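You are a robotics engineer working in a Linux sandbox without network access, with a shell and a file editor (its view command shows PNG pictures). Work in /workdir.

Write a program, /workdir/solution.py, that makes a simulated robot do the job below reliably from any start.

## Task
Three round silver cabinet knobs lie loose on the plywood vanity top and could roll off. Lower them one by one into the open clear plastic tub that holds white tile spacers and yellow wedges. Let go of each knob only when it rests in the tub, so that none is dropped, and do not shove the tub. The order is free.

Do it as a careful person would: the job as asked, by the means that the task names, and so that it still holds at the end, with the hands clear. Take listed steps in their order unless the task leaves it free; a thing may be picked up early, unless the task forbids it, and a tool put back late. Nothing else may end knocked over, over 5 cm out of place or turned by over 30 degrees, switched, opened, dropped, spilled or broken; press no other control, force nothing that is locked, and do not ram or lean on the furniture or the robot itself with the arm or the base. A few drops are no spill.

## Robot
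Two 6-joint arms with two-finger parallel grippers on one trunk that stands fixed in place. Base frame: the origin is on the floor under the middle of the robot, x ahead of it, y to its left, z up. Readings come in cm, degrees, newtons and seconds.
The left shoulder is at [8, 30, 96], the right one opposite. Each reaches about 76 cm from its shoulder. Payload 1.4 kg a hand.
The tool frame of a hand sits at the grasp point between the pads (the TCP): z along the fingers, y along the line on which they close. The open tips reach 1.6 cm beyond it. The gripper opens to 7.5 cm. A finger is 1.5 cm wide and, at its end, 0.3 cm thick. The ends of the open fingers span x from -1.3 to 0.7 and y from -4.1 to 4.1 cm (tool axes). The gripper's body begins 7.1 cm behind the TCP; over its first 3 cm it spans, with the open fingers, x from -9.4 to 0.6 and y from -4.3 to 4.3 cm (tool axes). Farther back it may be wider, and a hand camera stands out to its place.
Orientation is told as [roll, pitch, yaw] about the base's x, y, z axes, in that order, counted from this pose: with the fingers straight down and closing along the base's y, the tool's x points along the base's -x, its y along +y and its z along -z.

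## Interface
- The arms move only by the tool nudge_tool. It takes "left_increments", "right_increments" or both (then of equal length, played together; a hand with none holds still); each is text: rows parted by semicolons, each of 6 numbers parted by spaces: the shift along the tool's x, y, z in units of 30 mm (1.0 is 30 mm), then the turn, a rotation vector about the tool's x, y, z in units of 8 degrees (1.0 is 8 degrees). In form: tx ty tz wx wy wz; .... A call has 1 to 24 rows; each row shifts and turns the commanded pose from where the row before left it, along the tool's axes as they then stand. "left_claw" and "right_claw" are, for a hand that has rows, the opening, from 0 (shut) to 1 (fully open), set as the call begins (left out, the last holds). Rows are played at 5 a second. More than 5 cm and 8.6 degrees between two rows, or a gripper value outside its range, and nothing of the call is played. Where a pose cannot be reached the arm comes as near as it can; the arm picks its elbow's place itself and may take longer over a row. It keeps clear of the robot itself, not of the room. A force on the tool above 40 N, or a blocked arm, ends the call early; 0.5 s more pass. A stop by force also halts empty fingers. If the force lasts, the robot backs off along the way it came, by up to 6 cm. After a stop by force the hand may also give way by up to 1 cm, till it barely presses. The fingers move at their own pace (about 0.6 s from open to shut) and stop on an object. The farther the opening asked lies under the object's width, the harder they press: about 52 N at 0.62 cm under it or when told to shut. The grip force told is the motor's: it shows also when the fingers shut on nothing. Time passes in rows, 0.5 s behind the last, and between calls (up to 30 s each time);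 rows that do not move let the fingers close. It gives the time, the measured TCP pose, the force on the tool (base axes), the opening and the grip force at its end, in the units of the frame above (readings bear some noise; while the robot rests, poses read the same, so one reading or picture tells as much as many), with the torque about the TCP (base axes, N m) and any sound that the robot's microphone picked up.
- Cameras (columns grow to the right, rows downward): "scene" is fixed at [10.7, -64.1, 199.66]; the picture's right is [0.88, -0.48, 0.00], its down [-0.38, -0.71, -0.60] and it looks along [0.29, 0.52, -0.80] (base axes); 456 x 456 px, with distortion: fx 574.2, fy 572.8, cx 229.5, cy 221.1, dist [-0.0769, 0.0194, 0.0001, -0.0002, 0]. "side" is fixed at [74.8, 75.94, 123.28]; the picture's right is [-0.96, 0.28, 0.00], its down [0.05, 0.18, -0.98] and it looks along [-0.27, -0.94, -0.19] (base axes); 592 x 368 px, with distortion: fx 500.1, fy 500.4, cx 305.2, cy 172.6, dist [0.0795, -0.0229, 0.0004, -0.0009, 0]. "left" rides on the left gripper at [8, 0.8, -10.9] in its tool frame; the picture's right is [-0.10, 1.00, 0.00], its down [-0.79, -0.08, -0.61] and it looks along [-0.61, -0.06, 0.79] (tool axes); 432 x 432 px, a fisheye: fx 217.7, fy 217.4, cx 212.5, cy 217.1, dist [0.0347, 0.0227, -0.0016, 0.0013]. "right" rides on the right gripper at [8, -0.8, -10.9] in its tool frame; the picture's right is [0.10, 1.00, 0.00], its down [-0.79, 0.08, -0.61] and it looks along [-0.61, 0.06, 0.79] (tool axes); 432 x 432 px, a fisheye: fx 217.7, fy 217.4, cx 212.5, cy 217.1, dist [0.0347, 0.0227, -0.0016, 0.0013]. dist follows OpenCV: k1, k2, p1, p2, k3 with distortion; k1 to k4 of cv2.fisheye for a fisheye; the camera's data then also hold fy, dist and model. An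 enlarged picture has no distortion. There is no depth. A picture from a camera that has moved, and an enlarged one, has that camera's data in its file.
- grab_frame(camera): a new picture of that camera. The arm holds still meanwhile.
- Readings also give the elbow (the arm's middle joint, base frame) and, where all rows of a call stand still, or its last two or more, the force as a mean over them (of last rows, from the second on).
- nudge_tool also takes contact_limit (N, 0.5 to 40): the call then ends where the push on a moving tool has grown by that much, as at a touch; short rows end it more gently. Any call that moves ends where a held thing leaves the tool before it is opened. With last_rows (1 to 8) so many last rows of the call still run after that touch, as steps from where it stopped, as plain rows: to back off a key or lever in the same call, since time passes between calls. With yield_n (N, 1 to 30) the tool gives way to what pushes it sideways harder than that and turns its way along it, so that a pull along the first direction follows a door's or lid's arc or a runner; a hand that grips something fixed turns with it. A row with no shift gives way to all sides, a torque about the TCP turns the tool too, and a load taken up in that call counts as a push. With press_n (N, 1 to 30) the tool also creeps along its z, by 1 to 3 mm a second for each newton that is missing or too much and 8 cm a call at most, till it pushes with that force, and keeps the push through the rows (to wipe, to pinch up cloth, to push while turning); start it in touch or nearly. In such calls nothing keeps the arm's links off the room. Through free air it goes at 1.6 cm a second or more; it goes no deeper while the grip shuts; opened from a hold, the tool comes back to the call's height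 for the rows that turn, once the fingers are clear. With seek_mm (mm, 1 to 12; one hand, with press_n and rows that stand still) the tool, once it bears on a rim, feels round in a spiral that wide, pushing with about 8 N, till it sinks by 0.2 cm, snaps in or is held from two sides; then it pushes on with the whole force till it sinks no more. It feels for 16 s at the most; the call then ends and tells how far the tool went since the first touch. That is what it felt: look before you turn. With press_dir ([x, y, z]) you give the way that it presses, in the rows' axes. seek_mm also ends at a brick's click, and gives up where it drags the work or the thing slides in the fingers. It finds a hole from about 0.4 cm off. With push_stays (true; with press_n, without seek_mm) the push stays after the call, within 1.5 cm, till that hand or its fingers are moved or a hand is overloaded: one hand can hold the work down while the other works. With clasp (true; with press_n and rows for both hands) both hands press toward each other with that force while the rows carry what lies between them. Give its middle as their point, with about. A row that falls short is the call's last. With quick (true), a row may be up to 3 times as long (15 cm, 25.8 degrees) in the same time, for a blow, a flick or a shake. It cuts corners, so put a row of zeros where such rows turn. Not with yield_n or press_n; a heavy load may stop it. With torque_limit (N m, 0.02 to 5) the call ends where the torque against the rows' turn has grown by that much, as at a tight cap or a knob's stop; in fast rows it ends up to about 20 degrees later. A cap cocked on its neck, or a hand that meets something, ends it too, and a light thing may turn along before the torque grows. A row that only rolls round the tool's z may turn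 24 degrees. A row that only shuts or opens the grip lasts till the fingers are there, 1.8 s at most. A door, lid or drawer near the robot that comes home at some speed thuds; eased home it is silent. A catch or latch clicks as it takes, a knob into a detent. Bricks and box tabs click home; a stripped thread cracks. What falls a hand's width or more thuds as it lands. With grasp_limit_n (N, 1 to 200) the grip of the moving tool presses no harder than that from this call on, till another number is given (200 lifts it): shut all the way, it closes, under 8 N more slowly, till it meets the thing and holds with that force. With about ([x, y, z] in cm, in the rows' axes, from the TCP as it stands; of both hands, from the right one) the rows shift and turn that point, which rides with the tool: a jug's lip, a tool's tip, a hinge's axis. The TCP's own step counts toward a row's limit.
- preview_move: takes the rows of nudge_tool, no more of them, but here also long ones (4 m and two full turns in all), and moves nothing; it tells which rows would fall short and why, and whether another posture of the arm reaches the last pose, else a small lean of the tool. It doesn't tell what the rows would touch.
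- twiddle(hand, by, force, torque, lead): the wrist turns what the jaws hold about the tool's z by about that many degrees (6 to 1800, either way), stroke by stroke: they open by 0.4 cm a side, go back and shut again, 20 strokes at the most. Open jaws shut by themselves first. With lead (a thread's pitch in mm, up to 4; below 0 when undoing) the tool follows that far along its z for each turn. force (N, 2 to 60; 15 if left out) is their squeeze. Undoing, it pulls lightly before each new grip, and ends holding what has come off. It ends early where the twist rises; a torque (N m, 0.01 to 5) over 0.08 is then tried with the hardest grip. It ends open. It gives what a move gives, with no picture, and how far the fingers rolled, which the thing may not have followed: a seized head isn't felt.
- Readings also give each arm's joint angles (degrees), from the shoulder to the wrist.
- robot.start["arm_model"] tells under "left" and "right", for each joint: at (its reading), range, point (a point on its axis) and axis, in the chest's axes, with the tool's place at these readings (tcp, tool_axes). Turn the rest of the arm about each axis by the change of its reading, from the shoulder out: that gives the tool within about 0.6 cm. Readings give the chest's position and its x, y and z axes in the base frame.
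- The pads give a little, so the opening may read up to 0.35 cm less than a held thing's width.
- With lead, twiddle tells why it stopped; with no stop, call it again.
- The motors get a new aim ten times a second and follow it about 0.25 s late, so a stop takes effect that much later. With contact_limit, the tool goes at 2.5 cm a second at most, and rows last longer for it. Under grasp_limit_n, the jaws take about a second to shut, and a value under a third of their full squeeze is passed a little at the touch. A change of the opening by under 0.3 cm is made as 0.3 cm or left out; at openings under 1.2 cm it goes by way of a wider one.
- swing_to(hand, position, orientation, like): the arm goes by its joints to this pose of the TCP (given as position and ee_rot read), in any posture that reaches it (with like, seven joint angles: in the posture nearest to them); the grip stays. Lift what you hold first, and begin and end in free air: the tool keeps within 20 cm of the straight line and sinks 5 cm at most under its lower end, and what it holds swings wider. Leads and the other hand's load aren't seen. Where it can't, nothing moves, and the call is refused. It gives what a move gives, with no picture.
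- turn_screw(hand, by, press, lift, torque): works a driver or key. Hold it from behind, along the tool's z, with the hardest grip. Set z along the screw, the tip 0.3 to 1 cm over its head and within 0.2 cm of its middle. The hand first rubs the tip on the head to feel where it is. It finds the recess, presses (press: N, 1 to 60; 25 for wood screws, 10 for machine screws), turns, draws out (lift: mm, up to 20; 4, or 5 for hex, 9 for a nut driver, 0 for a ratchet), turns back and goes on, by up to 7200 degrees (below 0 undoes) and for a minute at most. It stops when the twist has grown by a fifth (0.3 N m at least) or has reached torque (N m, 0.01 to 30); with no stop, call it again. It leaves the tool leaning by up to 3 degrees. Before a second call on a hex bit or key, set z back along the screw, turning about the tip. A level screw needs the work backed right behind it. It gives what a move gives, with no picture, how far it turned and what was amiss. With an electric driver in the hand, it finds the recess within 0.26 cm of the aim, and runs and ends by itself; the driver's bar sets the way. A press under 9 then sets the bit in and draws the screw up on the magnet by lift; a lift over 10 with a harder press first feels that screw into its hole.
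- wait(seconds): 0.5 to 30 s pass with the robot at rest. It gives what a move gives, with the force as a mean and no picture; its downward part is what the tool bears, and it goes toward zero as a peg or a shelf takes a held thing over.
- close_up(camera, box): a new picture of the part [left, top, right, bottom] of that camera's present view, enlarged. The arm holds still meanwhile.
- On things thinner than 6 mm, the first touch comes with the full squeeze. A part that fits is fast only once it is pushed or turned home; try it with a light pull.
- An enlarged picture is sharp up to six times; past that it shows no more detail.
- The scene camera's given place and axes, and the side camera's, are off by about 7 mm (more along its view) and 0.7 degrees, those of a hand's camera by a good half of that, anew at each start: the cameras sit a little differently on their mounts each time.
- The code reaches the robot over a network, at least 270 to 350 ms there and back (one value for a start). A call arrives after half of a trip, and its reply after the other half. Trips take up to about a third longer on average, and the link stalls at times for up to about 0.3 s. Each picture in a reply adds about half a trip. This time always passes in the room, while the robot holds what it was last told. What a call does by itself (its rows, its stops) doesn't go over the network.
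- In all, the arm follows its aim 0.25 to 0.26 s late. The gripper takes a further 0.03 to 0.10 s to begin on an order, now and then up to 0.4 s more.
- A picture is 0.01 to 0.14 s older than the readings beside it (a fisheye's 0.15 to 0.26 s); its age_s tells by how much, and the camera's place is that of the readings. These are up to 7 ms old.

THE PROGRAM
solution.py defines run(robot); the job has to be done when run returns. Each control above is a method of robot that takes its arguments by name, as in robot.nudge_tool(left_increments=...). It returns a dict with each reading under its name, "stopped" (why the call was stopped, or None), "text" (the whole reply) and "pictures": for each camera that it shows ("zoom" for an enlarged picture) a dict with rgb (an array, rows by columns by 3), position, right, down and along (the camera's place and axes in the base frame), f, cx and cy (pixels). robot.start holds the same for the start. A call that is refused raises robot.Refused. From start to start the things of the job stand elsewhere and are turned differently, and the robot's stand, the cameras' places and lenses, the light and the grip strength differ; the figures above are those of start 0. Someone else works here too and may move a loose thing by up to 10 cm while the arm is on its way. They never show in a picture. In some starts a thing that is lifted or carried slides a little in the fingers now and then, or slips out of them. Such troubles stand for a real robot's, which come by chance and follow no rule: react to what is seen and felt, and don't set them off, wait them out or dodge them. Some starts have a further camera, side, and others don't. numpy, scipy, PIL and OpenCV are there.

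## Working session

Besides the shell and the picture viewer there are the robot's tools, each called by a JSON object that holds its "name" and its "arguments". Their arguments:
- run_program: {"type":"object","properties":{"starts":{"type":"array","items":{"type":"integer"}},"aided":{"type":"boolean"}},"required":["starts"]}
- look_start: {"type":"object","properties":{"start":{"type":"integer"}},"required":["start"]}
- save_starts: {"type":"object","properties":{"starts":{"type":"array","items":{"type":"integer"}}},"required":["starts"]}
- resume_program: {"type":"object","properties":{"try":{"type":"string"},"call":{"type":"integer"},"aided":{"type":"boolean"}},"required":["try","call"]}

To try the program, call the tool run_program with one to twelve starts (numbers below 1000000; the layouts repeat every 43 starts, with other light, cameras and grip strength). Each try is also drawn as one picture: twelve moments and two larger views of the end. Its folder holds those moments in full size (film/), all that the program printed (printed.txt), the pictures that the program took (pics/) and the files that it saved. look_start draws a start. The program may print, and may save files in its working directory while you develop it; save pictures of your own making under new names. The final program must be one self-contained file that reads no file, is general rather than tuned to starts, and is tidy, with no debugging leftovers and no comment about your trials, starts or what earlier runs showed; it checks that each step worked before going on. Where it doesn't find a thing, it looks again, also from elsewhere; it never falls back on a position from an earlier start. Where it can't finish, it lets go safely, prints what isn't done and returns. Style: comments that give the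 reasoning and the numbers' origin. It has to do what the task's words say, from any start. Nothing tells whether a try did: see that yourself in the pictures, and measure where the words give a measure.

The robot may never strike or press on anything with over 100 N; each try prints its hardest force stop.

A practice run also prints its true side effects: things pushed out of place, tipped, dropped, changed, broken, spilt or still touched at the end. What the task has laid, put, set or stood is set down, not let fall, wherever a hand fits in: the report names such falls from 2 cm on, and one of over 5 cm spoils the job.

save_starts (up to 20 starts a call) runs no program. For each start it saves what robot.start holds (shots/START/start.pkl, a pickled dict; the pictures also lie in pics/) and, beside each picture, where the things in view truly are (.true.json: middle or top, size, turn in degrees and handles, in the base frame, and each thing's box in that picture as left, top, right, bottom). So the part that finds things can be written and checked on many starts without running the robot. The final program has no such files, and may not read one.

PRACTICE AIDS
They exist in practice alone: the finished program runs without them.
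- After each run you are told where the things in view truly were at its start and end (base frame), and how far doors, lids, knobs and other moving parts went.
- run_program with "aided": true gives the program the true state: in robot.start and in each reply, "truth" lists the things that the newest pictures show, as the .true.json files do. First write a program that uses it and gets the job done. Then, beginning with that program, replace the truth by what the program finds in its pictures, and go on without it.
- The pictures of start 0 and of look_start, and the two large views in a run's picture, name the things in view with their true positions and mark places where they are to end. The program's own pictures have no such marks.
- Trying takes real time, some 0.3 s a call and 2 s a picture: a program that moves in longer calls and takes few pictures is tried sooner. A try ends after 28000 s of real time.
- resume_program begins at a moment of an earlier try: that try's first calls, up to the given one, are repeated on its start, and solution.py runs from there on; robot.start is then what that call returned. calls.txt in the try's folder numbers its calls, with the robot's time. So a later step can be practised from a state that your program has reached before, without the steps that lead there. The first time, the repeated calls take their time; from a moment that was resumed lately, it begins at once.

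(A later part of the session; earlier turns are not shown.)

```bash
cd /workdir && cat solution.py | head -420
```

```text
"""Lower three loose cabinet knobs, one by one, into the tub of tile spacers and wedges.

The scene camera says roughly where the knobs, the tub and the tall screw box are. A planner picks
the arm, the grip and the spot in the tub that leave the most room; a knob that is hemmed in, or too
far from the arm that reaches the tub, is first slid along the vanity. The hand's own camera guides
the fingers, because it sits on the hand and so shares the arm's errors. A knob is let go only after
the wrist has felt it touch down on the wedges, at the height where they lie.

Units: cm and degrees, in the robot's base frame.
"""

import copy
import itertools
import math
from collections import namedtuple

import cv2
import numpy as np
from scipy.ndimage import maximum_filter
from scipy.sparse.csgraph import dijkstra
from scipy.spatial.transform import Rotation

UP = np.array([0.0, 0.0, 1.0])
SQUARE = np.eye(3)  # a frame's own axes
DOWN = np.diag([-1.0, 1.0, -1.0])  # the tool's axes at ee_rot = 0
TIP = np.array([0.7, 0.0, 1.6])  # from the TCP to between the fingers' lowest corners: a hand's pose is told there
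WIDEST = 7.5  # the gripper's full opening

KNOB_COUNT = 3
TOP = 89.6  # height of the vanity; the hand camera corrects the arm's idea of it at every knob
WORK_AREA = ((30.0, 80.0), (-45.0, 55.0))  # x and y of the part of the top that the arms can reach

# The things' measured shapes. A knob is a turned part: (radius, height) from its face to its stem.
KNOB_PROFILE = np.array([(1.35, 0), (1.58, 0.4), (1.38, 0.8), (0.595, 1.2), (0.595, 2.2), (0.79, 2.5)])
KNOB_MIDDLE = np.array([0.0, 0.0, 0.9])
KNOB_RIM = np.array([0.0, 0.0, 0.4])  # the middle of its widest ring
KNOB_WAIST = np.array([0.0, 0.0, 1.25])  # halfway between its flat ends
KNOB_WIDTH = 3.16
KNOB_SLANTS = (0, 110.6, 180)  # of its axis when it rests on its face, on its side and on its stem
KNOB_RADIUS = 1.65  # of a ball about its middle that stands in for it as an obstacle
TUB_HALF = np.array([6.5, 7.25])  # inside the rim; x runs along the wedges
TUB_HEIGHT = 7.8
TUB_WALL = 0.25
TUB_LIP = 0.8  # width of the lip, wall included
TUB_DRAFT = 0.08  # the walls lean out by so much per cm
TUB_CORNER = 1.7  # radius
SPACER_TOP = 1.9  # the wedges lie on the spacers, this high over the vanity
WEDGE_HALF = np.array([4.5, 0.95])
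WEDGE_ENDS = (0.25, 1.4)  # thickness at the thin and at the thick end
WEDGES = ((-0.45, -4.82, 0), (0.37, -2.4, 178), (0.0, 0.0, -2), (-0.37, 2.4, 180), (-0.25, 4.8, 1))  # x, y, turn
BOX_HALF = np.array([5.2, 4.3])  # the screw box's green lid
BOX_HEIGHT = 17.6


# ---------------------------------------------------------------------------------------- geometry


def unit(v):
    return v / np.linalg.norm(v, axis=-1, keepdims=True)


def dot(a, b):
    return np.sum(a * b, axis=-1)


def turned(order, *angles):
    """Rotation matrices for turns about the named moving axes; the angles may be arrays."""
    angles = np.stack(np.broadcast_arrays(*angles), axis=-1)
    rotations = Rotation.from_euler(order, angles.reshape(-1, len(order)), degrees=True)
    return rotations.as_matrix().reshape(angles.shape[:-1] + (3, 3))


def spun(rotation_vector):
    return Rotation.from_rotvec(rotation_vector).as_matrix()


def aimed(heading, tilt, bank=0.0):
    """A hand's axes when its fingers lean from straight down: by the tilt to the heading, by the bank aside."""
    return turned("ZXY", heading, bank, -tilt) @ DOWN


def heading_of(axes):
    """The level direction ahead of a hand, square to the line on which its fingers close."""
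    return unit(np.cross(axes[..., 1], UP))


def limited(v, length):
    return v * min(1.0, length / (np.linalg.norm(v) + 1e-9))


def bearing(v):
    return math.degrees(math.atan2(v[1], v[0]))


def combinations(*values):
    """Every combination of the values, as one flat array for each argument."""
    return [a.ravel() for a in np.meshgrid(*values, indexing="ij")]


def rounded_rectangle(xy, half, radius):
    """Signed distance from a rectangle with round corners; negative inside."""
    d = np.abs(xy) - (half - radius)
    x, y = d[..., 0], d[..., 1]
    return np.hypot(np.maximum(x, 0), np.maximum(y, 0)) + np.minimum(np.maximum(x, y), 0) - radius


def way_out(distance, point, wanted):
    """The shortest shift that takes the point at least so far from a thing, given as its distance function."""
    here = distance(point)
    return max(wanted - here, 0) * unit(distance(point + 0.01 * SQUARE) - here)


class Pose:
    """A place and the axes there, as columns; or a whole array of them."""

    def __init__(self, at, axes):
        self.at, self.axes = np.asarray(at, float), np.asarray(axes, float)

    @staticmethod
    def standing(x, y, turn=0.0):
        return Pose([x, y, TOP], turned("Z", turn))

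    @staticmethod
    def stack(poses):
        return Pose([p.at for p in poses], [p.axes for p in poses])

    def __len__(self):
        return len(self.at)

    def __getitem__(self, index):
        return Pose(self.at[index], self.axes[index])

    def __matmul__(self, other):
        return Pose(self.at + (self.axes @ other.at[..., None])[..., 0], self.axes @ other.axes)

    def inverse(self):
        return Pose(-self.at @ self.axes, self.axes.T)

    def moved(self, shift):
        return Pose(self.at + shift, self.axes)

    def turned_about(self, pivot, rotation):
        return Pose(pivot + rotation @ (self.at - pivot), rotation @ self.axes)

    def place(self, points):
        """Own coordinates to outer ones."""
        if np.ndim(points) == 1:
            return self.at + self.axes @ points
        return self.at[..., None, :] + points @ np.swapaxes(self.axes, -1, -2)

    def local(self, points):
        """Outer coordinates to own ones."""
        return (points - self.at) @ self.axes

    def towards(self, other, share):
        turn = Rotation.from_matrix(other.axes @ np.swapaxes(self.axes, -1, -2)).as_rotvec()
        return Pose(self.at + share * (other.at - self.at), spun(share * turn) @ self.axes)

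    def angle_to(self, other):
        return np.degrees(np.arccos(np.clip((np.sum(self.axes * other.axes, axis=(-2, -1)) - 1) / 2, -1, 1)))

    def line_to(self, other, step, turn_step):
        """Evenly spaced poses from this one to the other, both included."""
        count = max(np.linalg.norm(other.at - self.at) / step, self.angle_to(other) / turn_step, 1)
        return self.towards(other, np.linspace(0, 1, math.ceil(count) + 1)[:, None])


# ---------------------------------------------------------------------------------------- pictures


class View:
    """A camera at a pose, with the picture that it took there."""

    def __init__(self, picture, pose=None):
        self.picture = picture
        self.rgb = np.asarray(picture["rgb"], np.float32)
        self.size = np.array(self.rgb.shape[1::-1])
        axes = np.transpose([picture[name] for name in ("right", "down", "along")])
        self.pose = pose or Pose(picture["position"], Rotation.from_matrix(axes).as_matrix())
        self.focal = np.array([picture["f"], picture.get("fy", picture["f"])])
        self.centre = np.array([picture["cx"], picture["cy"]])
        self.fisheye = picture.get("model") == "fisheye"
        # Only the radial terms count: the tangential ones move no pixel by a tenth of its width.
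        dist = picture.get("dist")
        self.dist = [0] * 4 if dist is None else list(dist[:4]) if self.fisheye else [dist[0], dist[1], dist[4], 0]

    def stretch(self, radius):
        return np.polyval(self.dist[::-1] + [1], np.minimum(radius, 1.5) ** 2)

    def project(self, points):
        c = self.pose.local(points)
        aside = np.hypot(c[..., 0], c[..., 1]) + 1e-9
        radius = np.arctan2(aside, c[..., 2]) if self.fisheye else aside / np.maximum(c[..., 2], 1e-3)
        return self.centre + self.focal * c[..., :2] * (radius * self.stretch(radius) / aside)[..., None]

    def rays(self, pixels):
        d = (pixels - self.centre) / self.focal
        seen = radius = np.linalg.norm(d, axis=-1) + 1e-9
        for _ in range(8):
            radius = seen / self.stretch(radius)
        angle = radius if self.fisheye else np.arctan(radius)
        ray = np.concatenate([d * (np.sin(angle) / seen)[..., None], np.cos(angle)[..., None]], axis=-1)
        return ray @ self.pose.axes.T

    def shows(self, pixels):
        inside = np.all((pixels > 2) & (pixels < self.size - 3), axis=-1)
        if self.fisheye:  # its corners are black
            inside &= np.linalg.norm(pixels - self.centre, axis=-1) < 1.12 * self.focal[0]
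        return inside

    def scale(self, point):
        """Pixels per cm at that point."""
        across = 0.5 * unit(np.cross(point - self.pose.at, self.pose.axes[:, 1]))
        return float(np.linalg.norm(self.project(point + across) - self.project(point - across)))

    def tints(self):
        """Redness, warmth and light. As logarithms of ratios the first two ignore shade and exposure."""
        r, g, b = np.moveaxis(np.log(cv2.GaussianBlur(self.rgb, (0, 0), 0.6) + 10), -1, 0)
        return r - g, g - b, g

    def yellow(self, low=0.1, high=1.0):
        # Before scaling: wood -0.15, white 0, the cloth 0.4, wedges 1.1 and about 0.5 where they shine.
        redness, warmth, _ = self.tints()
        return np.clip((warmth - 1.5 * redness - low) / (high - low), 0, 1) * np.clip((redness + 0.1) / 0.1, 0, 1)

    def green(self):
        # The lid has a redness of -0.1 to -0.35 and a warmth of 0.4; blue things have less warmth.
        redness, warmth, _ = self.tints()
        return np.clip(np.minimum(0.02 - redness, warmth - 0.05) / 0.15, 0, 1)

    def from_above(self, image, level):
        """The image laid out on a level over the work area, and which of its cells are in view."""
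        pixels = self.project(np.dstack([GRID, np.full(GRID.shape[:2], level)]))
        seen = self.shows(pixels)
        return sample(image, np.where(seen[..., None], pixels, -5)), seen


CELL = 0.25
GRID = np.stack(np.meshgrid(*[np.arange(low, high, CELL) for low, high in WORK_AREA], indexing="ij"), axis=-1)


def sample(image, pixels):
    maps = pixels.astype(np.float32).reshape(-1, pixels.shape[-2], 2)
    return cv2.remap(image, maps, None, cv2.INTER_LINEAR).reshape(pixels.shape[:-1] + image.shape[2:])


def contrast(plan, stencil, turn=0.0):
    """For each cell: the plan's mean over a stencil's inside, less its mean over the surround."""
    span = np.arange(-9, 9.01, CELL)
    xy = np.stack(np.meshgrid(span, span, indexing="ij"), axis=-1) @ turned("Z", turn)[:2, :2]
    inside, around = stencil(xy)
    kernel = inside / inside.sum() - around / around.sum()
    return cv2.filter2D(plan, -1, kernel, borderType=cv2.BORDER_CONSTANT)


def best_match(plan, stencil):
    """Where, and turned how, a stencil that is alike after half a turn fits best; and how well."""
    turns = np.arange(0, 180, 5)
    scores = np.array([contrast(plan, stencil, turn) for turn in turns])
    k, i, j = np.unravel_index(scores.argmax(), scores.shape)
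    return Pose.standing(*GRID[i, j], turns[k]), scores.max()


class Edges:
    """How sharply an image changes across a given direction, softly limited to 0..1.

    With one channel the image has to fall in that direction; with more, any change counts."""

    def __init__(self, image, blur, weak):
        image = cv2.GaussianBlur(np.atleast_3d(image), (0, 0), blur)
        self.slopes = [np.atleast_3d(cv2.Sobel(image, -1, *order, scale=blur / 8)) for order in ((1, 0), (0, 1))]
        self.weak = weak

    def across(self, pixels, normals):
        """The change across the direction, and the change along the edge."""
        gx, gy = (sample(slope, pixels) for slope in self.slopes)
        nx, ny = normals[..., :1].astype(np.float32), normals[..., 1:].astype(np.float32)
        across, along = gx * nx + gy * ny, gx * ny - gy * nx
        if across.shape[-1] == 1:
            return np.maximum(-across[..., 0], 0), np.abs(along[..., 0])
        return np.linalg.norm(across, axis=-1), np.linalg.norm(along, axis=-1)


def by_score(match):
    return match[1]


class Shape:
    """A rigid thing that is found by laying its outline on a picture's edges."""

    middle = np.zeros(3)
    weak = 1.0  # an edge of this slope counts half

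    def __init__(self, view):
        self.view = view
        self.image = self.feature()

    def feature(self):
        """The image in which the thing has edges."""
        raise NotImplementedError

    def outline(self, eye):
        """Edge points seen from that eye and their tangents, in own coordinates."""
        raise NotImplementedError

    def drawn(self, pose):
        """The outline's points in the room and in the picture, and its normals in the picture."""
        points, tangents = self.outline(pose.local(self.view.pose.at))
        pixels = self.view.project(pose.place(points))
        along = unit(self.view.project(pose.place(points + 0.02 * tangents)) - pixels)
        return pose.place(points), pixels, np.c_[-along[:, 1], along[:, 0]]

    def agreement(self, edges, pixels, normals):
        """0 to 1 for each point of an outline: whether it lies on an edge that runs its way."""
        across, along = edges.across(pixels, normals)
        return np.maximum(across - along, 0) / (across + self.weak)

    def score(self, pose):
        """The agreement in the outline's weakest directions; a straight edge or a corner lacks some."""
        _, pixels, normals = self.drawn(pose)
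        edges = Edges(self.image, max(1.0, 0.05 * self.view.scale(pose.place(self.middle))), self.weak)
        sectors = (np.degrees(np.arctan2(normals[:, 1], normals[:, 0])) // 30 % 6).astype(int)
        sums = np.bincount(sectors, self.agreement(edges, pixels, normals), 6)
        return float(np.sort(sums / np.maximum(np.bincount(sectors, minlength=6), 1))[:3].mean())

    def search(self, poses, reach, ranges=(1.0,)):
        """The poses, best first, each slid across the view by up to reach and tried at several ranges."""
        eye = self.view.pose.at
        scale = self.view.scale(poses[0].place(self.middle))
        edges = Edges(self.image, max(1.0, 0.06 * scale), self.weak)
        steps = np.arange(-reach * scale, reach * scale, max(1.0, 0.07 * scale))
        shifts = np.stack(combinations(steps, steps), axis=-1)

        def slid(pose, share):
            middle = eye + share * (pose.place(self.middle) - eye)
            ranged = pose.moved(middle - pose.place(self.middle))
            _, pixels, normals = self.drawn(ranged)
            scores = self.agreement(edges, pixels + shifts[:, None], normals).mean(axis=1)
            ray = self.view.rays(self.view.project(middle) + shifts[scores.argmax()])
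            return ranged.moved(eye + ray * np.linalg.norm(middle - eye) - middle), scores.max()

        matches = [max((slid(pose, share) for share in ranges), key=by_score) for pose in poses]
        return [pose for pose, _ in sorted(matches, key=by_score, reverse=True)]

    def fit(self, pose, reaches, shift, tilt, turn):
        """Refine the pose on edges that lie within ever shorter reach of the outline.

        shift, tilt and turn say how far the given pose may be off. Also gives the share of the
        outline in view that ends on an edge."""
        scale = self.view.scale(pose.place(self.middle))
        # Neighbouring points share their errors, so each counts as if it were 0.15 cm off.
        prior = np.diag((0.15 * scale / np.r_[[shift] * 3, np.radians([tilt, tilt, turn])]) ** 2)
        total = np.zeros(6)
        for reach in reaches:
            span = max(1.5, reach * scale)
            edges = Edges(self.image, max(0.8, 0.025 * scale, 0.15 * span), self.weak)
            points, pixels, normals = self.drawn(pose)
            steps = np.linspace(-span, span, 25)
            slope, _ = edges.across(pixels[:, None] + steps[:, None] * normals[:, None], normals[:, None])
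            peak = np.argmax(slope * np.exp(-((steps / span) ** 2)), axis=1)
            crest = (np.abs(steps - steps[peak, None]) <= max(1.0, span / 11)) * slope**4 + 1e-15
            offsets = crest @ steps / crest.sum(axis=1)
            strength = slope[np.arange(len(peak)), peak]
            strength = strength / (strength + self.weak) * self.view.shows(pixels)

            middle = pose.place(self.middle)
            motions = list(SQUARE) + [np.cross(axis, points - middle) for axis in pose.axes.T]
            jacobian = np.transpose([dot(self.view.project(points + m / 1e3) - pixels, normals) * 1e3 for m in motions])
            step = np.zeros(6)
            for tolerance in (0.5, 0.5, 0.25, 0.25, 0.25):
                weights = strength / (1 + ((offsets - jacobian @ step) / max(0.5, tolerance * span)) ** 2)
                weighted = jacobian.T * weights
                step = np.linalg.solve(weighted @ jacobian + prior, weighted @ offsets - prior @ total)
            total += step
            pose = pose.turned_about(middle, spun(pose.axes @ step[3:])).moved(step[:3])
        on_edge = np.abs(offsets - jacobian @ step) < max(0.8, 0.5 * span)
        return pose, float(np.mean(strength * on_edge) / max(self.view.shows(pixels).mean(), 0.6))


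class KnobShape(Shape):
    middle = KNOB_MIDDLE
    weak = 2.0

    def feature(self):
        # The metal mirrors its surroundings, so neither the colour nor the sign of an edge is known.
        return cv2.cvtColor(self.view.rgb / 255, cv2.COLOR_RGB2Lab) * np.float32([1, 1.5, 1.5])

    def outline(self, eye):
        sight = unit(eye - self.middle)
        profile = np.vstack([(0, 0), KNOB_PROFILE, (0, KNOB_PROFILE[-1, 1])])
        facets = np.diff(profile, axis=0)
        facing = math.atan2(sight[1], sight[0])
        points, tangents = [], []
        for k, (radius, height) in enumerate(KNOB_PROFILE):
            angle = facing + 0.05 + np.linspace(-np.pi, np.pi, int(20 * radius) + 8, endpoint=False)
            out = np.c_[np.cos(angle), np.sin(angle), 0 * angle]
            below, above = (dz * out @ sight - dr * sight[2] > 0 for dr, dz in facets[k : k + 2])
            # Rings 2 and 4 are soft bends, which show only as part of the silhouette.
            shown = below ^ above if k in (2, 4) else below | above
            points.append(radius * out[shown] + height * UP)
            tangents.append(np.cross(UP, out[shown]))
        for start, (dr, dz) in zip(KNOB_PROFILE[1:-1], facets[2:-1]):
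            cosine = dr * sight[2] / (dz * math.hypot(*sight[:2]) + 1e-9)
            if abs(cosine) < 0.95:
                count = int(math.hypot(dr, dz) / 0.18)
                radius, height = (start + np.outer((np.arange(count) + 0.5) / count, (dr, dz))).T
                for angle in facing + np.array([1, -1]) * math.acos(cosine):
                    out = np.array([math.cos(angle), math.sin(angle), 0])
                    points.append(np.outer(radius, out) + np.outer(height, UP))
                    tangents.append(np.tile(unit(dr * out + dz * UP), (count, 1)))
        points, tangents = np.vstack(points), np.vstack(tangents)
        ray = points[:, None] + np.arange(0.1, 3.5, 0.1)[:, None] * sight
        solid = np.interp(ray[..., 2], KNOB_PROFILE[:, 1], KNOB_PROFILE[:, 0], left=0, right=0)
        clear = np.all(np.hypot(ray[..., 0], ray[..., 1]) > solid - 0.02, axis=1)
        return points[clear], tangents[clear]


class FingerShape(Shape):
    """The last 2 cm of the wide open fingers, in the hand's frame."""
```

```bash
cd /workdir && sed -n 420,900p solution.py
```

```text
    middle = np.array([-0.7, 0.0, -1.0])
    weak = 0.15

    def feature(self):
        return -np.log(self.view.rgb.max(axis=2) + 12)

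    def outline(self, eye):
        lines = [  # from, to and the number of points, counted from the tip's inner corner
            ((-1.12, 0, 0), (-2.5, 0, -1.55), 10),
            ((0.16, 0.57, -2), (0, 0.3, 0), 10),
            ((0, 0.23, 0), (0, 0.12, 0), 6),
        ]
        points, tangents = [], []
        for side in (1, -1):
            for start, end, count in lines:
                start, end = ((np.array(p) + [0, WIDEST / 2, 0]) * [1, side, 1] for p in (start, end))
                points.append(start + np.outer((np.arange(count) + 0.5) / count, end - start))
                tangents.append(np.tile(side * unit(end - start), (count, 1)))
        return np.vstack(points), np.vstack(tangents)


def wedge_poses():
    return [Pose([x, y, SPACER_TOP], turned("Z", turn)) for x, y, turn in WEDGES]


def wedge_thickness(x):
    return np.interp(x, [-WEDGE_HALF[0], WEDGE_HALF[0]], WEDGE_ENDS)


def fill_height(points):
    """The height of the tub's contents under the points, all in the tub's frame."""
    height = np.full(points.shape[:-1], SPACER_TOP)
    for wedge in wedge_poses():
        local = wedge.local(points)
        height += np.all(np.abs(local[..., :2]) < WEDGE_HALF, axis=-1) * wedge_thickness(local[..., 0])
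    return height


def in_line(eye, points, knobs):
    """Whether the rays from the eye through the points meet one of the knobs."""
    misses = [np.linalg.norm(np.cross(knob.place(KNOB_MIDDLE) - eye, unit(points - eye)), axis=-1) for knob in knobs]
    return np.min(misses, axis=0, initial=np.inf) < KNOB_RADIUS


class TubShape(Shape):
    """The clear tub hardly shows, so it is found by the silhouette of the yellow wedges in it."""

    middle = np.array([0.0, 0.0, SPACER_TOP + 0.7])
    weak = 0.06

    def __init__(self, view, knobs):
        super().__init__(view)
        self.knobs = knobs  # in the tub's frame; they hide some of the outline

    def feature(self):
        # With the scale ending below the wedges' palest parts, gloss and the tub's wall shift no edge.
        return self.view.yellow(-0.1, 0.4)

    @staticmethod
    def stencil(xy):
        block = rounded_rectangle(xy, np.array([4.5, 5.75]), 0)
        stripes = np.abs((xy[..., 1] + 1.2) % 2.4 - 1.2) < WEDGE_HALF[1]
        return (block < 0) & stripes, ((block > 0.4) & (block < 2.2)) | ((block < 0) & ~stripes)

    @staticmethod
    def covered(eye, points):
        """Whether the rays from the eye through the points meet a wedge."""
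        slope = (WEDGE_ENDS[1] - WEDGE_ENDS[0]) / (2 * WEDGE_HALF[0])
        faces = np.array([(1, 0, 0), (-1, 0, 0), (0, 1, 0), (0, -1, 0), (0, 0, -1), (-slope, 0, 1)])
        levels = np.r_[np.repeat(WEDGE_HALF, 2), 0, np.mean(WEDGE_ENDS)]
        hit = np.zeros(len(points), bool)
        for wedge in wedge_poses():
            closing = (points - eye) @ wedge.axes @ faces.T + 1e-12
            crossing = (levels - faces @ wedge.local(eye)) / closing
            hit |= np.where(closing < 0, crossing, 0).max(axis=1) < np.where(closing > 0, crossing, np.inf).min(axis=1)
        return hit

    def outline(self, eye):
        top = np.array([(-1, -1), (1, -1), (1, 1), (-1, 1)]) * WEDGE_HALF
        corners = np.r_[np.c_[top, np.zeros(4)], np.c_[top, wedge_thickness(top[:, 0])]]
        pairs = [pair for k in range(4) for pair in ((k, (k + 1) % 4), (4 + k, 4 + (k + 1) % 4), (k, 4 + k))]
        points, tangents = [], []
        for wedge in wedge_poses():
            for start, end in wedge.place(corners)[np.array(pairs)]:
                # The short ends alone fix the place along the wedges, so they get more points per cm.
                count = min(14, int(np.linalg.norm(end - start) / 0.3))
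                points.append(start + np.outer((np.arange(count) + 0.5) / max(count, 1), end - start))
                tangents.append(np.tile(unit(end - start), (count, 1)))
        points, tangents = np.vstack(points), np.vstack(tangents)
        aside = unit(np.cross(points - eye, tangents))
        left, right = (self.covered(eye, points + s * 0.03 * aside) for s in (1, -1))
        # Gaps under 0.2 cm wide blur away.
        outward = np.where(right, 1, -1)[:, None]
        keep = (left ^ right) & ~self.covered(eye, points + 0.2 * outward * aside) & ~in_line(eye, points, self.knobs)
        return points[keep], (outward * tangents)[keep]

    def overlap(self, pose):
        """0 to 1: how far the wedges at that pose coincide with the yellow, in a box a little wider than the tub."""
        pixels = np.stack(combinations(*[np.arange(2.0, size, 4) for size in self.view.size]), axis=-1)
        eye, rays = pose.local(self.view.pose.at), self.view.rays(pixels) @ pose.axes
        enter, leave = np.sort((np.array([[(-8, -9, 0.5)], [(8, 9, 4.5)]]) - eye) / rays, axis=0)
        counts = (enter.max(axis=1) < leave.min(axis=1)) & self.view.shows(pixels)
        counts &= ~in_line(eye, eye + rays, self.knobs)
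        wedge, yellow = self.covered(eye, eye + rays), sample(self.image, pixels[None])[0] > 0.5
        return np.sum(counts & wedge & yellow) / max(np.sum(counts & (wedge | yellow)), 1)


def stands(thing):
    return thing.axes[2, 2] > 0.5


def resting(seen):
    """The nearest pose in which a thing rests on the vanity: upright, or a knob that has toppled."""
    if stands(seen):
        return Pose.standing(*seen.at[:2], bearing(seen.axes[:, 0]))
    slant = min(KNOB_SLANTS[1:], key=lambda slant: abs(math.cos(math.radians(slant)) - seen.axes[2, 2]))
    return toppled(seen, bearing(seen.axes[:, 2]), slant)


def toppled(knob, heading, slant):
    """The knob turned about its middle, and set on the vanity."""
    axes = turned("ZY", heading, slant)
    knob = Pose(knob.place(KNOB_MIDDLE) - axes @ KNOB_MIDDLE, axes)
    return knob.moved(UP * (TOP - lowest_point(knob)))


def lowest_point(knobs):
    """The height of the lowest point of knobs in any attitude."""
    upright = knobs.axes[..., 2, 2, None]
    rings = KNOB_PROFILE[:, 1] * upright - KNOB_PROFILE[:, 0] * np.sqrt(np.maximum(1 - upright**2, 0))
    return knobs.at[..., 2] + rings.min(axis=-1)


def on_vanity(view, seen, middle):
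    """A far thing's range is better told by the vanity's height than by its size in the picture."""
    ray = seen.place(middle) - view.pose.at
    return resting(seen.moved(ray * (resting(seen).place(middle) - seen.place(middle))[2] / ray[2]))


def match_knob(view, guesses, reach, ranges=(1.0,)):
    """The knob within reach of one of the guesses in a close-up, and the quality of the match."""
    shape = KnobShape(view)

    def refined(start):
        knob, _ = shape.fit(start, (0.3, 0.2, 0.12, 0.08, 0.08), shift=1, tilt=6, turn=0.01)
        return knob, shape.score(knob)

    # The search is coarse in range, so a guess that is already good may end better without it.
    best = max(map(refined, shape.search(guesses, reach, ranges)[:4] + guesses[:1]), key=by_score)
    return max(best, refined(best[0]), key=by_score)


def attitudes(knob):
    """A knob at the same place on the vanity, in all the ways that it can rest."""
    on_face, on_side, on_stem = KNOB_SLANTS
    ways = [(0, on_face), (0, on_stem)] + [(heading, on_side) for heading in range(0, 360, 10)]
    return [toppled(knob, *way) for way in ways]


def match_tub(view, guesses, knobs, tilt):
    """The tub, with these knobs in it, near one of the guesses; and the quality of the match."""
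    shape = TubShape(view, knobs)

    def refined(start, reaches=(1.2, 0.8, 0.5, 0.3, 0.2, 0.15)):
        tub, on_edge = shape.fit(start, reaches, shift=2, tilt=tilt, turn=10)
        # Edges alone also fit one wedge further on; but then a whole wedge is left over.
        return tub, on_edge * shape.overlap(tub)

    # The wedges repeat every 2.4 cm, so the fit also sets out from half and whole steps aside.
    steps = [(0, 0), (0, -1.2), (0, 1.2), (0, -2.4), (0, 2.4), (-1.2, 0), (1.2, 0)]
    fits = [refined(guess @ Pose([x, y, 0], SQUARE)) for guess in guesses for x, y in steps]
    return max(*fits, refined(guesses[0], (0.4, 0.3, 0.2, 0.15)), key=by_score)


def guess_tub(view, known):
    """The tub roughly, by its block of wedges, in each quarter turn that is near the one known."""
    plan, _ = view.from_above(view.yellow(), TOP + TubShape.middle[2])
    tub, score = best_match(plan, TubShape.stencil)
    if score < 0.2:  # the wedges score 0.3 to 0.75, the yellow cloth up to 0.13
        return []
    turns = [tub @ Pose(np.zeros(3), turned("Z", turn)) for turn in (0, 90, 180, 270)]
    return [tub for tub in turns if known is None or tub.angle_to(known) <= 91]


def tub_stayed(view, tub):
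    """Whether wedges show within the tub's rim and none outside it, however they are shifted or hidden."""
    plan, _ = view.from_above(view.yellow(), TOP + TubShape.middle[2])
    beyond = rounded_rectangle((GRID - tub.at[:2]) @ tub.axes[:2, :2], TUB_HALF, TUB_CORNER)
    area = (plan > 0.6) * CELL**2
    # They cover 85 square cm, and a move by 2.5 cm puts about 4 of them beyond the rim.
    return area[beyond < 0].sum() > 3 and area[(beyond > 0) & (beyond < 10)].sum() < 1.5


def find_box(view):
    """The screw box, by the green frame of its lid."""

    def stencil(xy):
        d = rounded_rectangle(xy, BOX_HALF, 0)
        return (d < 0) & (d > -0.9), ((d > 1) & (d < 2.5)) | ((d < -1.8) & (d > -3))

    plan, _ = view.from_above(view.green(), TOP + BOX_HEIGHT)
    return best_match(plan, stencil)


def knob_candidates(view):
    """Places where a knob-sized blob differs from the wood around it, likeliest first."""

    def stencil(xy):
        r = np.linalg.norm(xy, axis=-1)
        return r < 1.4, (r > 2.3) & (r < 3.3)

    plan, seen = view.from_above(np.dstack(view.tints()), TOP + KNOB_MIDDLE[2])
    redness, warmth, light = np.moveaxis(plan, -1, 0)
    wood = np.float32((redness > 0.2) & (warmth > 0.15) & (warmth < 0.7) & (light > 4.3))
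    nearby = cv2.GaussianBlur(wood, (0, 0), 3 / CELL)
    ground = cv2.GaussianBlur(plan * wood[..., None], (0, 0), 3 / CELL) / (nearby[..., None] + 1e-6)
    # The metal is about 0.2 less tinted than the wood, or darker.
    odd = np.clip(np.linalg.norm(np.maximum(ground - plan, 0) / np.float32([0.2, 0.2, 0.8]), axis=-1), 0, 1)
    # Its highlights tell a knob from the corner of a big, evenly dark or white thing.
    window = (int(2 / CELL),) * 2
    sparkle = np.sqrt(np.maximum(cv2.blur(light**2, window) - cv2.blur(light, window) ** 2, 0))
    score = contrast(odd, stencil) * np.clip(sparkle / 0.35, 0.3, 1) * (nearby > 0.2) * seen
    peaks = (score == maximum_filter(score, int(3 / CELL))) & (score > 0.2)
    return [Pose.standing(x, y) for x, y in GRID[peaks][np.argsort(-score[peaks])]]


# ---------------------------------------------------------------------------------------- arms

SOFT_GRIP = 14  # N; if the pads miss the rim, a hard squeeze would shoot the knob away
FIRM_GRIP = 38  # N; the pads' corners alone hold the rim, so a jolt must not move it
SCENE_DOUBT = 3.5  # the scene camera's 7 mm and 0.7 degrees, some 130 cm away, plus the arm's own error
ARM_DOUBT = 1.5  # how far the arm's error changes from one posture to another
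JOINT_MARGIN = 4  # degrees kept from the joints' stops
REACH_MARGIN = 0.5  # kept from full stretch, for the corrections that are still to come


class Setback(Exception):
    """A step did not work out; the job goes on from a fresh look."""


class Linkage:
    """An arm's joints in closed form: a turret, three hinges in one plane, a sideways swing and a roll."""

    JOINTS = [0, 1, 3, 4, 5, 6]  # the third of the seven that are told never moves

    def __init__(self, model, chest):
        axis, point = np.array(model["axis"]), np.array(model["point"]) + chest
        hand = Pose(chest + model["tcp"], np.transpose(model["tool_axes"])) @ Pose(TIP, SQUARE)
        wrist = point[6] + axis[6] * ((point[5] - point[6]) @ axis[6])
        ahead = np.cross(axis[1], UP)
        self.base = point[0]
        self.shoulder = (point[1] - self.base) @ ahead, point[1][2]
        self.lengths = np.linalg.norm(np.diff([point[1], point[3], point[4], wrist], axis=0), axis=1)
        self.wrist = hand.local(wrist)
        self.limits = np.array(model["range"])[self.JOINTS].T + [[JOINT_MARGIN], [-JOINT_MARGIN]]
        swing_sign = -(axis[5] @ ahead) * (hand.axes[:, 0] @ ahead)
        self.signs = np.sign([axis[0] @ UP, 1, 1, 1, swing_sign, axis[6] @ hand.axes[:, 2]])
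        self.zero = np.zeros(6)
        self.zero = np.array(model["at"])[self.JOINTS] - self.solve(Pose.stack([hand]))[0][0]

    def solve(self, hands):
        """For each pose: the joint angles, the reach to spare, and points along the forearm and wrist."""
        wrist = hands.place(self.wrist)
        x, y, z = np.moveaxis(hands.axes, -1, 0)
        ahead = unit((wrist - self.base) * [1, 1, 0])
        across = np.cross(UP, ahead)

        def along(pitch):
            return ahead * np.sin(pitch)[:, None] + UP * np.cos(pitch)[:, None]

        upper, fore, last = self.lengths
        pitch = np.arctan2(dot(z, ahead), z[:, 2]) % (2 * np.pi)
        link = along(pitch)
        hinge = wrist - last * link
        out, up = dot(hinge - self.base, ahead) - self.shoulder[0], hinge[:, 2] - self.shoulder[1]
        span = np.hypot(out, up)
        bend = np.arccos(np.clip((span**2 - upper**2 - fore**2) / (2 * upper * fore), -1, 1))
        lift = np.arctan2(out, up) - np.arctan2(fore * np.sin(bend), upper + fore * np.cos(bend))
        swing_axis = np.cross(across, link)
        swing = np.arcsin(np.clip(dot(z, across), -1, 1))
        roll = np.arctan2(-dot(y, swing_axis), dot(x, swing_axis))
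        angles = np.c_[np.arctan2(ahead[:, 1], ahead[:, 0]), lift, bend, pitch - lift - bend, swing, roll]
        points = [hinge - back * along(lift + bend) for back in (0, 4, 8, 12, 16)]
        points += [wrist - 4 * link, wrist - 6 * swing_axis, wrist - 6 * swing_axis - 3 * link]
        return np.degrees(angles) * self.signs + self.zero, upper + fore - span, np.stack(points, axis=1)

    def raised(self, hands, lift):
        """The poses lifted by the shoulder alone. Near full stretch a truly upright path would swing
        three joints by degrees for each centimetre, and their unequal lags make the hand jump."""
        ahead = unit((hands.place(self.wrist) - self.base) * [1, 1, 0])
        pivot = (self.base + self.shoulder[0] * ahead) * [1, 1, 0] + self.shoulder[1] * UP
        out, up = dot(hands.at - pivot, ahead), hands.at[..., 2] - self.shoulder[1]
        angle = np.arcsin(np.clip((up + lift) / np.hypot(out, up), -1, 1)) - np.arctan2(up, out)
        return Pose(pivot, spun(np.cross(ahead, UP) * angle[..., None])) @ hands.moved(-pivot)

    def within_stretch(self, hands):
        """The poses, leaning by up to 4 degrees more where the elbow would else be within 13 degrees of straight.

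        Any straighter, its friction can read as 40 N on the tool, which stops the arm in free air."""
        axes = hands.axes.copy()
        for _ in range(8):
            short = self.solve(Pose(hands.at, axes))[1] < 0.35
            axes[short] = axes[short] @ turned("Y", -0.5)
        return Pose(hands.at, axes)


def hand_balls(opening, held=None):
    """The hand and its load as rows of x, y, z and radius, from the robot's description and pictures."""
    z = np.linspace(0, -8.7, 13)
    near = np.interp(-z, [0, 2.9, 6.1, 8.7], [0, 0.25, 0.9, -0.1])
    far = np.interp(-z, [0, 4.1, 6.6], [-1.12, -4.9, -9.7])
    inner = np.full_like(z, opening / 2)
    outer = inner + np.interp(-z, [0, 2, 6.6], [0.3, 0.57, 2.2])
    edges = ((near, inner), (near, outer), (far, outer))
    fingers = [np.c_[x, side * y, z, 0 * z] for side in (1, -1) for x, y in edges]
    corners = list(itertools.product([-0.1], [-4.3, 0, 4.3], [-8.7, -9.7, -10.7, -11.7], [0]))
    body = list(itertools.product([-8.7, -5.2, -1.7], [-2.9, 0, 2.9], [-10.2], [1.6]))
    motor = [(-5.1, 0, z, 3) for z in (-12.6, -15.1, -17.6)]
    camera = [(x, 0, -13.7, 0.8) for x in (-0.7, 0.8, 2.3, 3.8, 5.3)] + [(7.7, y, -12.9, 1.6) for y in (-0.8, 0.8)]
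    load = [] if held is None else [[*held.place(KNOB_MIDDLE), KNOB_RADIUS]]
    return np.vstack(fingers + [corners, body, motor, camera] + load)


class Camera:
    """One of the robot's cameras, as it stands."""

    def __init__(self, robot, name):
        self.robot, self.name = robot, name
        self.lens = robot.start["pictures"][name]

    def take(self, shot):
        return View(shot())

    def whole_view(self):
        return View(self.lens)

    def look(self):
        return self.take(lambda: self.robot.grab_frame(camera=self.name)["pictures"][self.name])

    def close_up(self, point, radius):
        """An enlarged picture of what lies within the radius of the point."""
        view = self.whole_view()
        half = min(radius * view.scale(point), view.size.min() / 2 - 1)
        middle = np.clip(view.project(point), half, view.size - half)
        box = [int(edge) for edge in (*(middle - half), *(middle + half))]
        return self.take(lambda: self.robot.close_up(camera=self.name, box=box)["pictures"]["zoom"])


class Arm(Camera):
    """An arm with its hand camera. Its poses are the motors' readings, corrected by what it has seen."""

    def __init__(self, robot, name):
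        super().__init__(robot, name)
        self.linkage = Linkage(robot.start["arm_model"][name], np.array(robot.start["chest position"]))
        self.offset, self.twist, self.doubt = np.zeros(3), SQUARE, SCENE_DOUBT
        self.read(robot.start)
        self.command = self.reading
        self.told_mount = self.mount = self.reading.inverse() @ View(self.lens).pose
        self.held = None  # the pose in the hand of the knob that it grips
        # At the gate the hand is drawn back from the vanity; at home it is out of the scene camera's way too.
        self.gate, self.home = self.outstretched(15, 23, 6.5, 5), self.outstretched(60, 24, 6.5, 5)

    def outstretched(self, outwards, length, height, tilt):
        heading = outwards * np.sign(self.linkage.base[1])
        x, y, _ = self.linkage.base + turned("Z", heading) @ [length, 0, 0]
        return Pose([x, y, TOP + height], aimed(heading, tilt))

    def read(self, reply):
        axes = Rotation.from_euler("xyz", reply[f"{self.name}_ee_rot"], degrees=True).as_matrix() @ DOWN
        self.reading = Pose(reply[f"{self.name}_position"] + axes @ TIP, axes)
        self.width = reply[f"{self.name}_gripper_width"]

    @property
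    def hand(self):
        return Pose(self.reading.at + self.offset, self.reading.axes @ self.twist)

    @property
    def lead(self):
        """How far the command runs ahead of the soft joints."""
        return self.command.at - self.reading.at

    def as_read(self, hands):
        return Pose(hands.at - self.offset, hands.axes @ self.twist.T)

    def reaches(self, hands, margin=REACH_MARGIN):
        angles, spare, _ = self.linkage.solve(self.as_read(hands))
        low, high = self.linkage.limits
        off_own_arm = np.linalg.norm((hands.at - self.linkage.base)[:, :2], axis=1) > 19
        return off_own_arm & (spare > margin) & np.all((angles > low) & (angles < high), axis=1)

    def balls(self, hands, shape):
        """Middles and radii of balls that cover the hand, given as its shape, and the forearm."""
        links = self.linkage.solve(self.as_read(hands))[2] + self.offset
        return np.hstack([hands.place(shape[:, :3]), links]), np.r_[shape[:, 3], [4.0] * links.shape[1]]

    def play(self, rows, **options):
        text = "; ".join(" ".join(f"{value:.5f}" for value in row) for row in rows)
        try:
            reply = self.robot.nudge_tool(**{f"{self.name}_increments": text}, **options)
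        except self.robot.Refused as refusal:
            self.command = self.reading
            raise Setback(f"a move of the {self.name} arm was refused: {refusal}") from refusal
        self.read(reply)
        cut_short = reply["stopped"] or ("out of reach" in reply["text"] and "out of reach")
        if cut_short:
            self.command = self.reading
        # A knob is 1.6 cm wide at the least, and the pads give 0.35.
        if self.held is not None and (self.width < 0.9 or "left the tool" in str(cut_short)):
            self.held = None
            raise Setback("a knob slipped out of the fingers")
        if cut_short:
            raise Setback(f"the {self.name} arm stopped: {cut_short}")

    def drive(self, command, step, **options):
        """Lead the command along a line, by a step and 4 degrees a row at most.

        Near full stretch a step swings the elbow so far that the joints' unequal lags would take the
        hand off the line, so there the rows are shorter: 2 degrees of the elbow count as a centimetre."""
        fine = self.linkage.within_stretch(self.command.line_to(command, step / 8, 4 / 8))
        bends = np.abs(np.diff(self.linkage.solve(fine)[0][:, 2]))
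        progress = np.r_[0, np.cumsum(np.maximum(bends / (2 * step), 1 / 8))]
        line = fine[np.unique(np.searchsorted(progress, np.linspace(0, progress[-1], math.ceil(progress[-1]) + 1)))]
        tcp = Pose.stack([self.command, *line[1:]]) @ Pose(-TIP, SQUARE)
        back = np.swapaxes(tcp.axes[:-1], 1, 2)
        shifts = (back @ np.diff(tcp.at, axis=0)[..., None])[..., 0]
        turns = Rotation.from_matrix(back @ tcp.axes[1:]).as_rotvec(degrees=True)
        self.command = line[-1]
        for rows in np.array_split(np.c_[shifts / 3, turns / 8], math.ceil(len(turns) / 24)):
            self.play(rows, **options)

    def move(self, hand, step=1.0):
        """The command keeps its lead: upwards against the sag, and on short ways against friction too."""
        short = np.linalg.norm((hand.at - self.hand.at)[:2]) < 3
        command = self.as_read(hand).moved(short * self.lead * [1, 1, 0])
        self.drive(self.linkage.raised(command, max(self.lead[2], 0)), step)

    def shift(self, change):
        self.drive(self.linkage.raised(self.command.moved(change * [1, 1, 0]), change[2]), 0.5)

    def settle(self, point, tolerance):
        """The soft joints stop short of the command, so lead it on until the hand is at the point."""
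        for _ in range(5):
            error = point - self.hand.at
            # More than 2.5 cm of lead is no longer friction and sag: something is in the way.
            if np.linalg.norm(error) < tolerance or np.linalg.norm(self.lead + 0.8 * error) > 2.5:
                break
            self.shift(0.8 * error)

    def open(self, width, rise=0.0):
        """The fingers open at once; the arm lags, so it rises only after they have let go."""
        self.held = None
        self.drive(self.linkage.raised(self.command, rise), 1.0, **{f"{self.name}_claw": width / WIDEST})

    def shut(self, force):
        self.play(np.zeros((3, 6)), grasp_limit_n=force, **{f"{self.name}_claw": 0.0})

    def take(self, shot):
        """A picture is up to 0.26 s older than its camera's place, so it counts only once the arm rests."""
        for _ in range(4):
            picture, before = shot(), self.reading
            self.reading = View(picture).pose @ self.told_mount.inverse()
            if np.linalg.norm(self.reading.at - before.at) < 0.15:
                break
        return View(picture, self.hand @ self.mount)

    def whole_view(self):
        return View(self.lens, self.hand @ self.mount)

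    def find_fingers(self):
        """Measure the camera's place against the open fingertips; it is told up to 2 cm wrong."""
        shape = FingerShape(self.close_up(self.hand.place(FingerShape.middle), 5.5))
        fingers = shape.search([self.hand], 1.4, np.arange(0.88, 1.13, 0.02))[0]
        fingers, quality = shape.fit(fingers, (0.15, 0.1, 0.08), shift=1, tilt=0.01, turn=0.01)
        if quality < 0.4:  # 0.6 with all edges in sight, 0.15 by chance
            return False
        self.mount = fingers.inverse() @ shape.view.pose
        return True

    def learn(self, seen, expected=None):
        """Correct the hand's pose by a thing that rests on the vanity, and give the thing's own pose.
```

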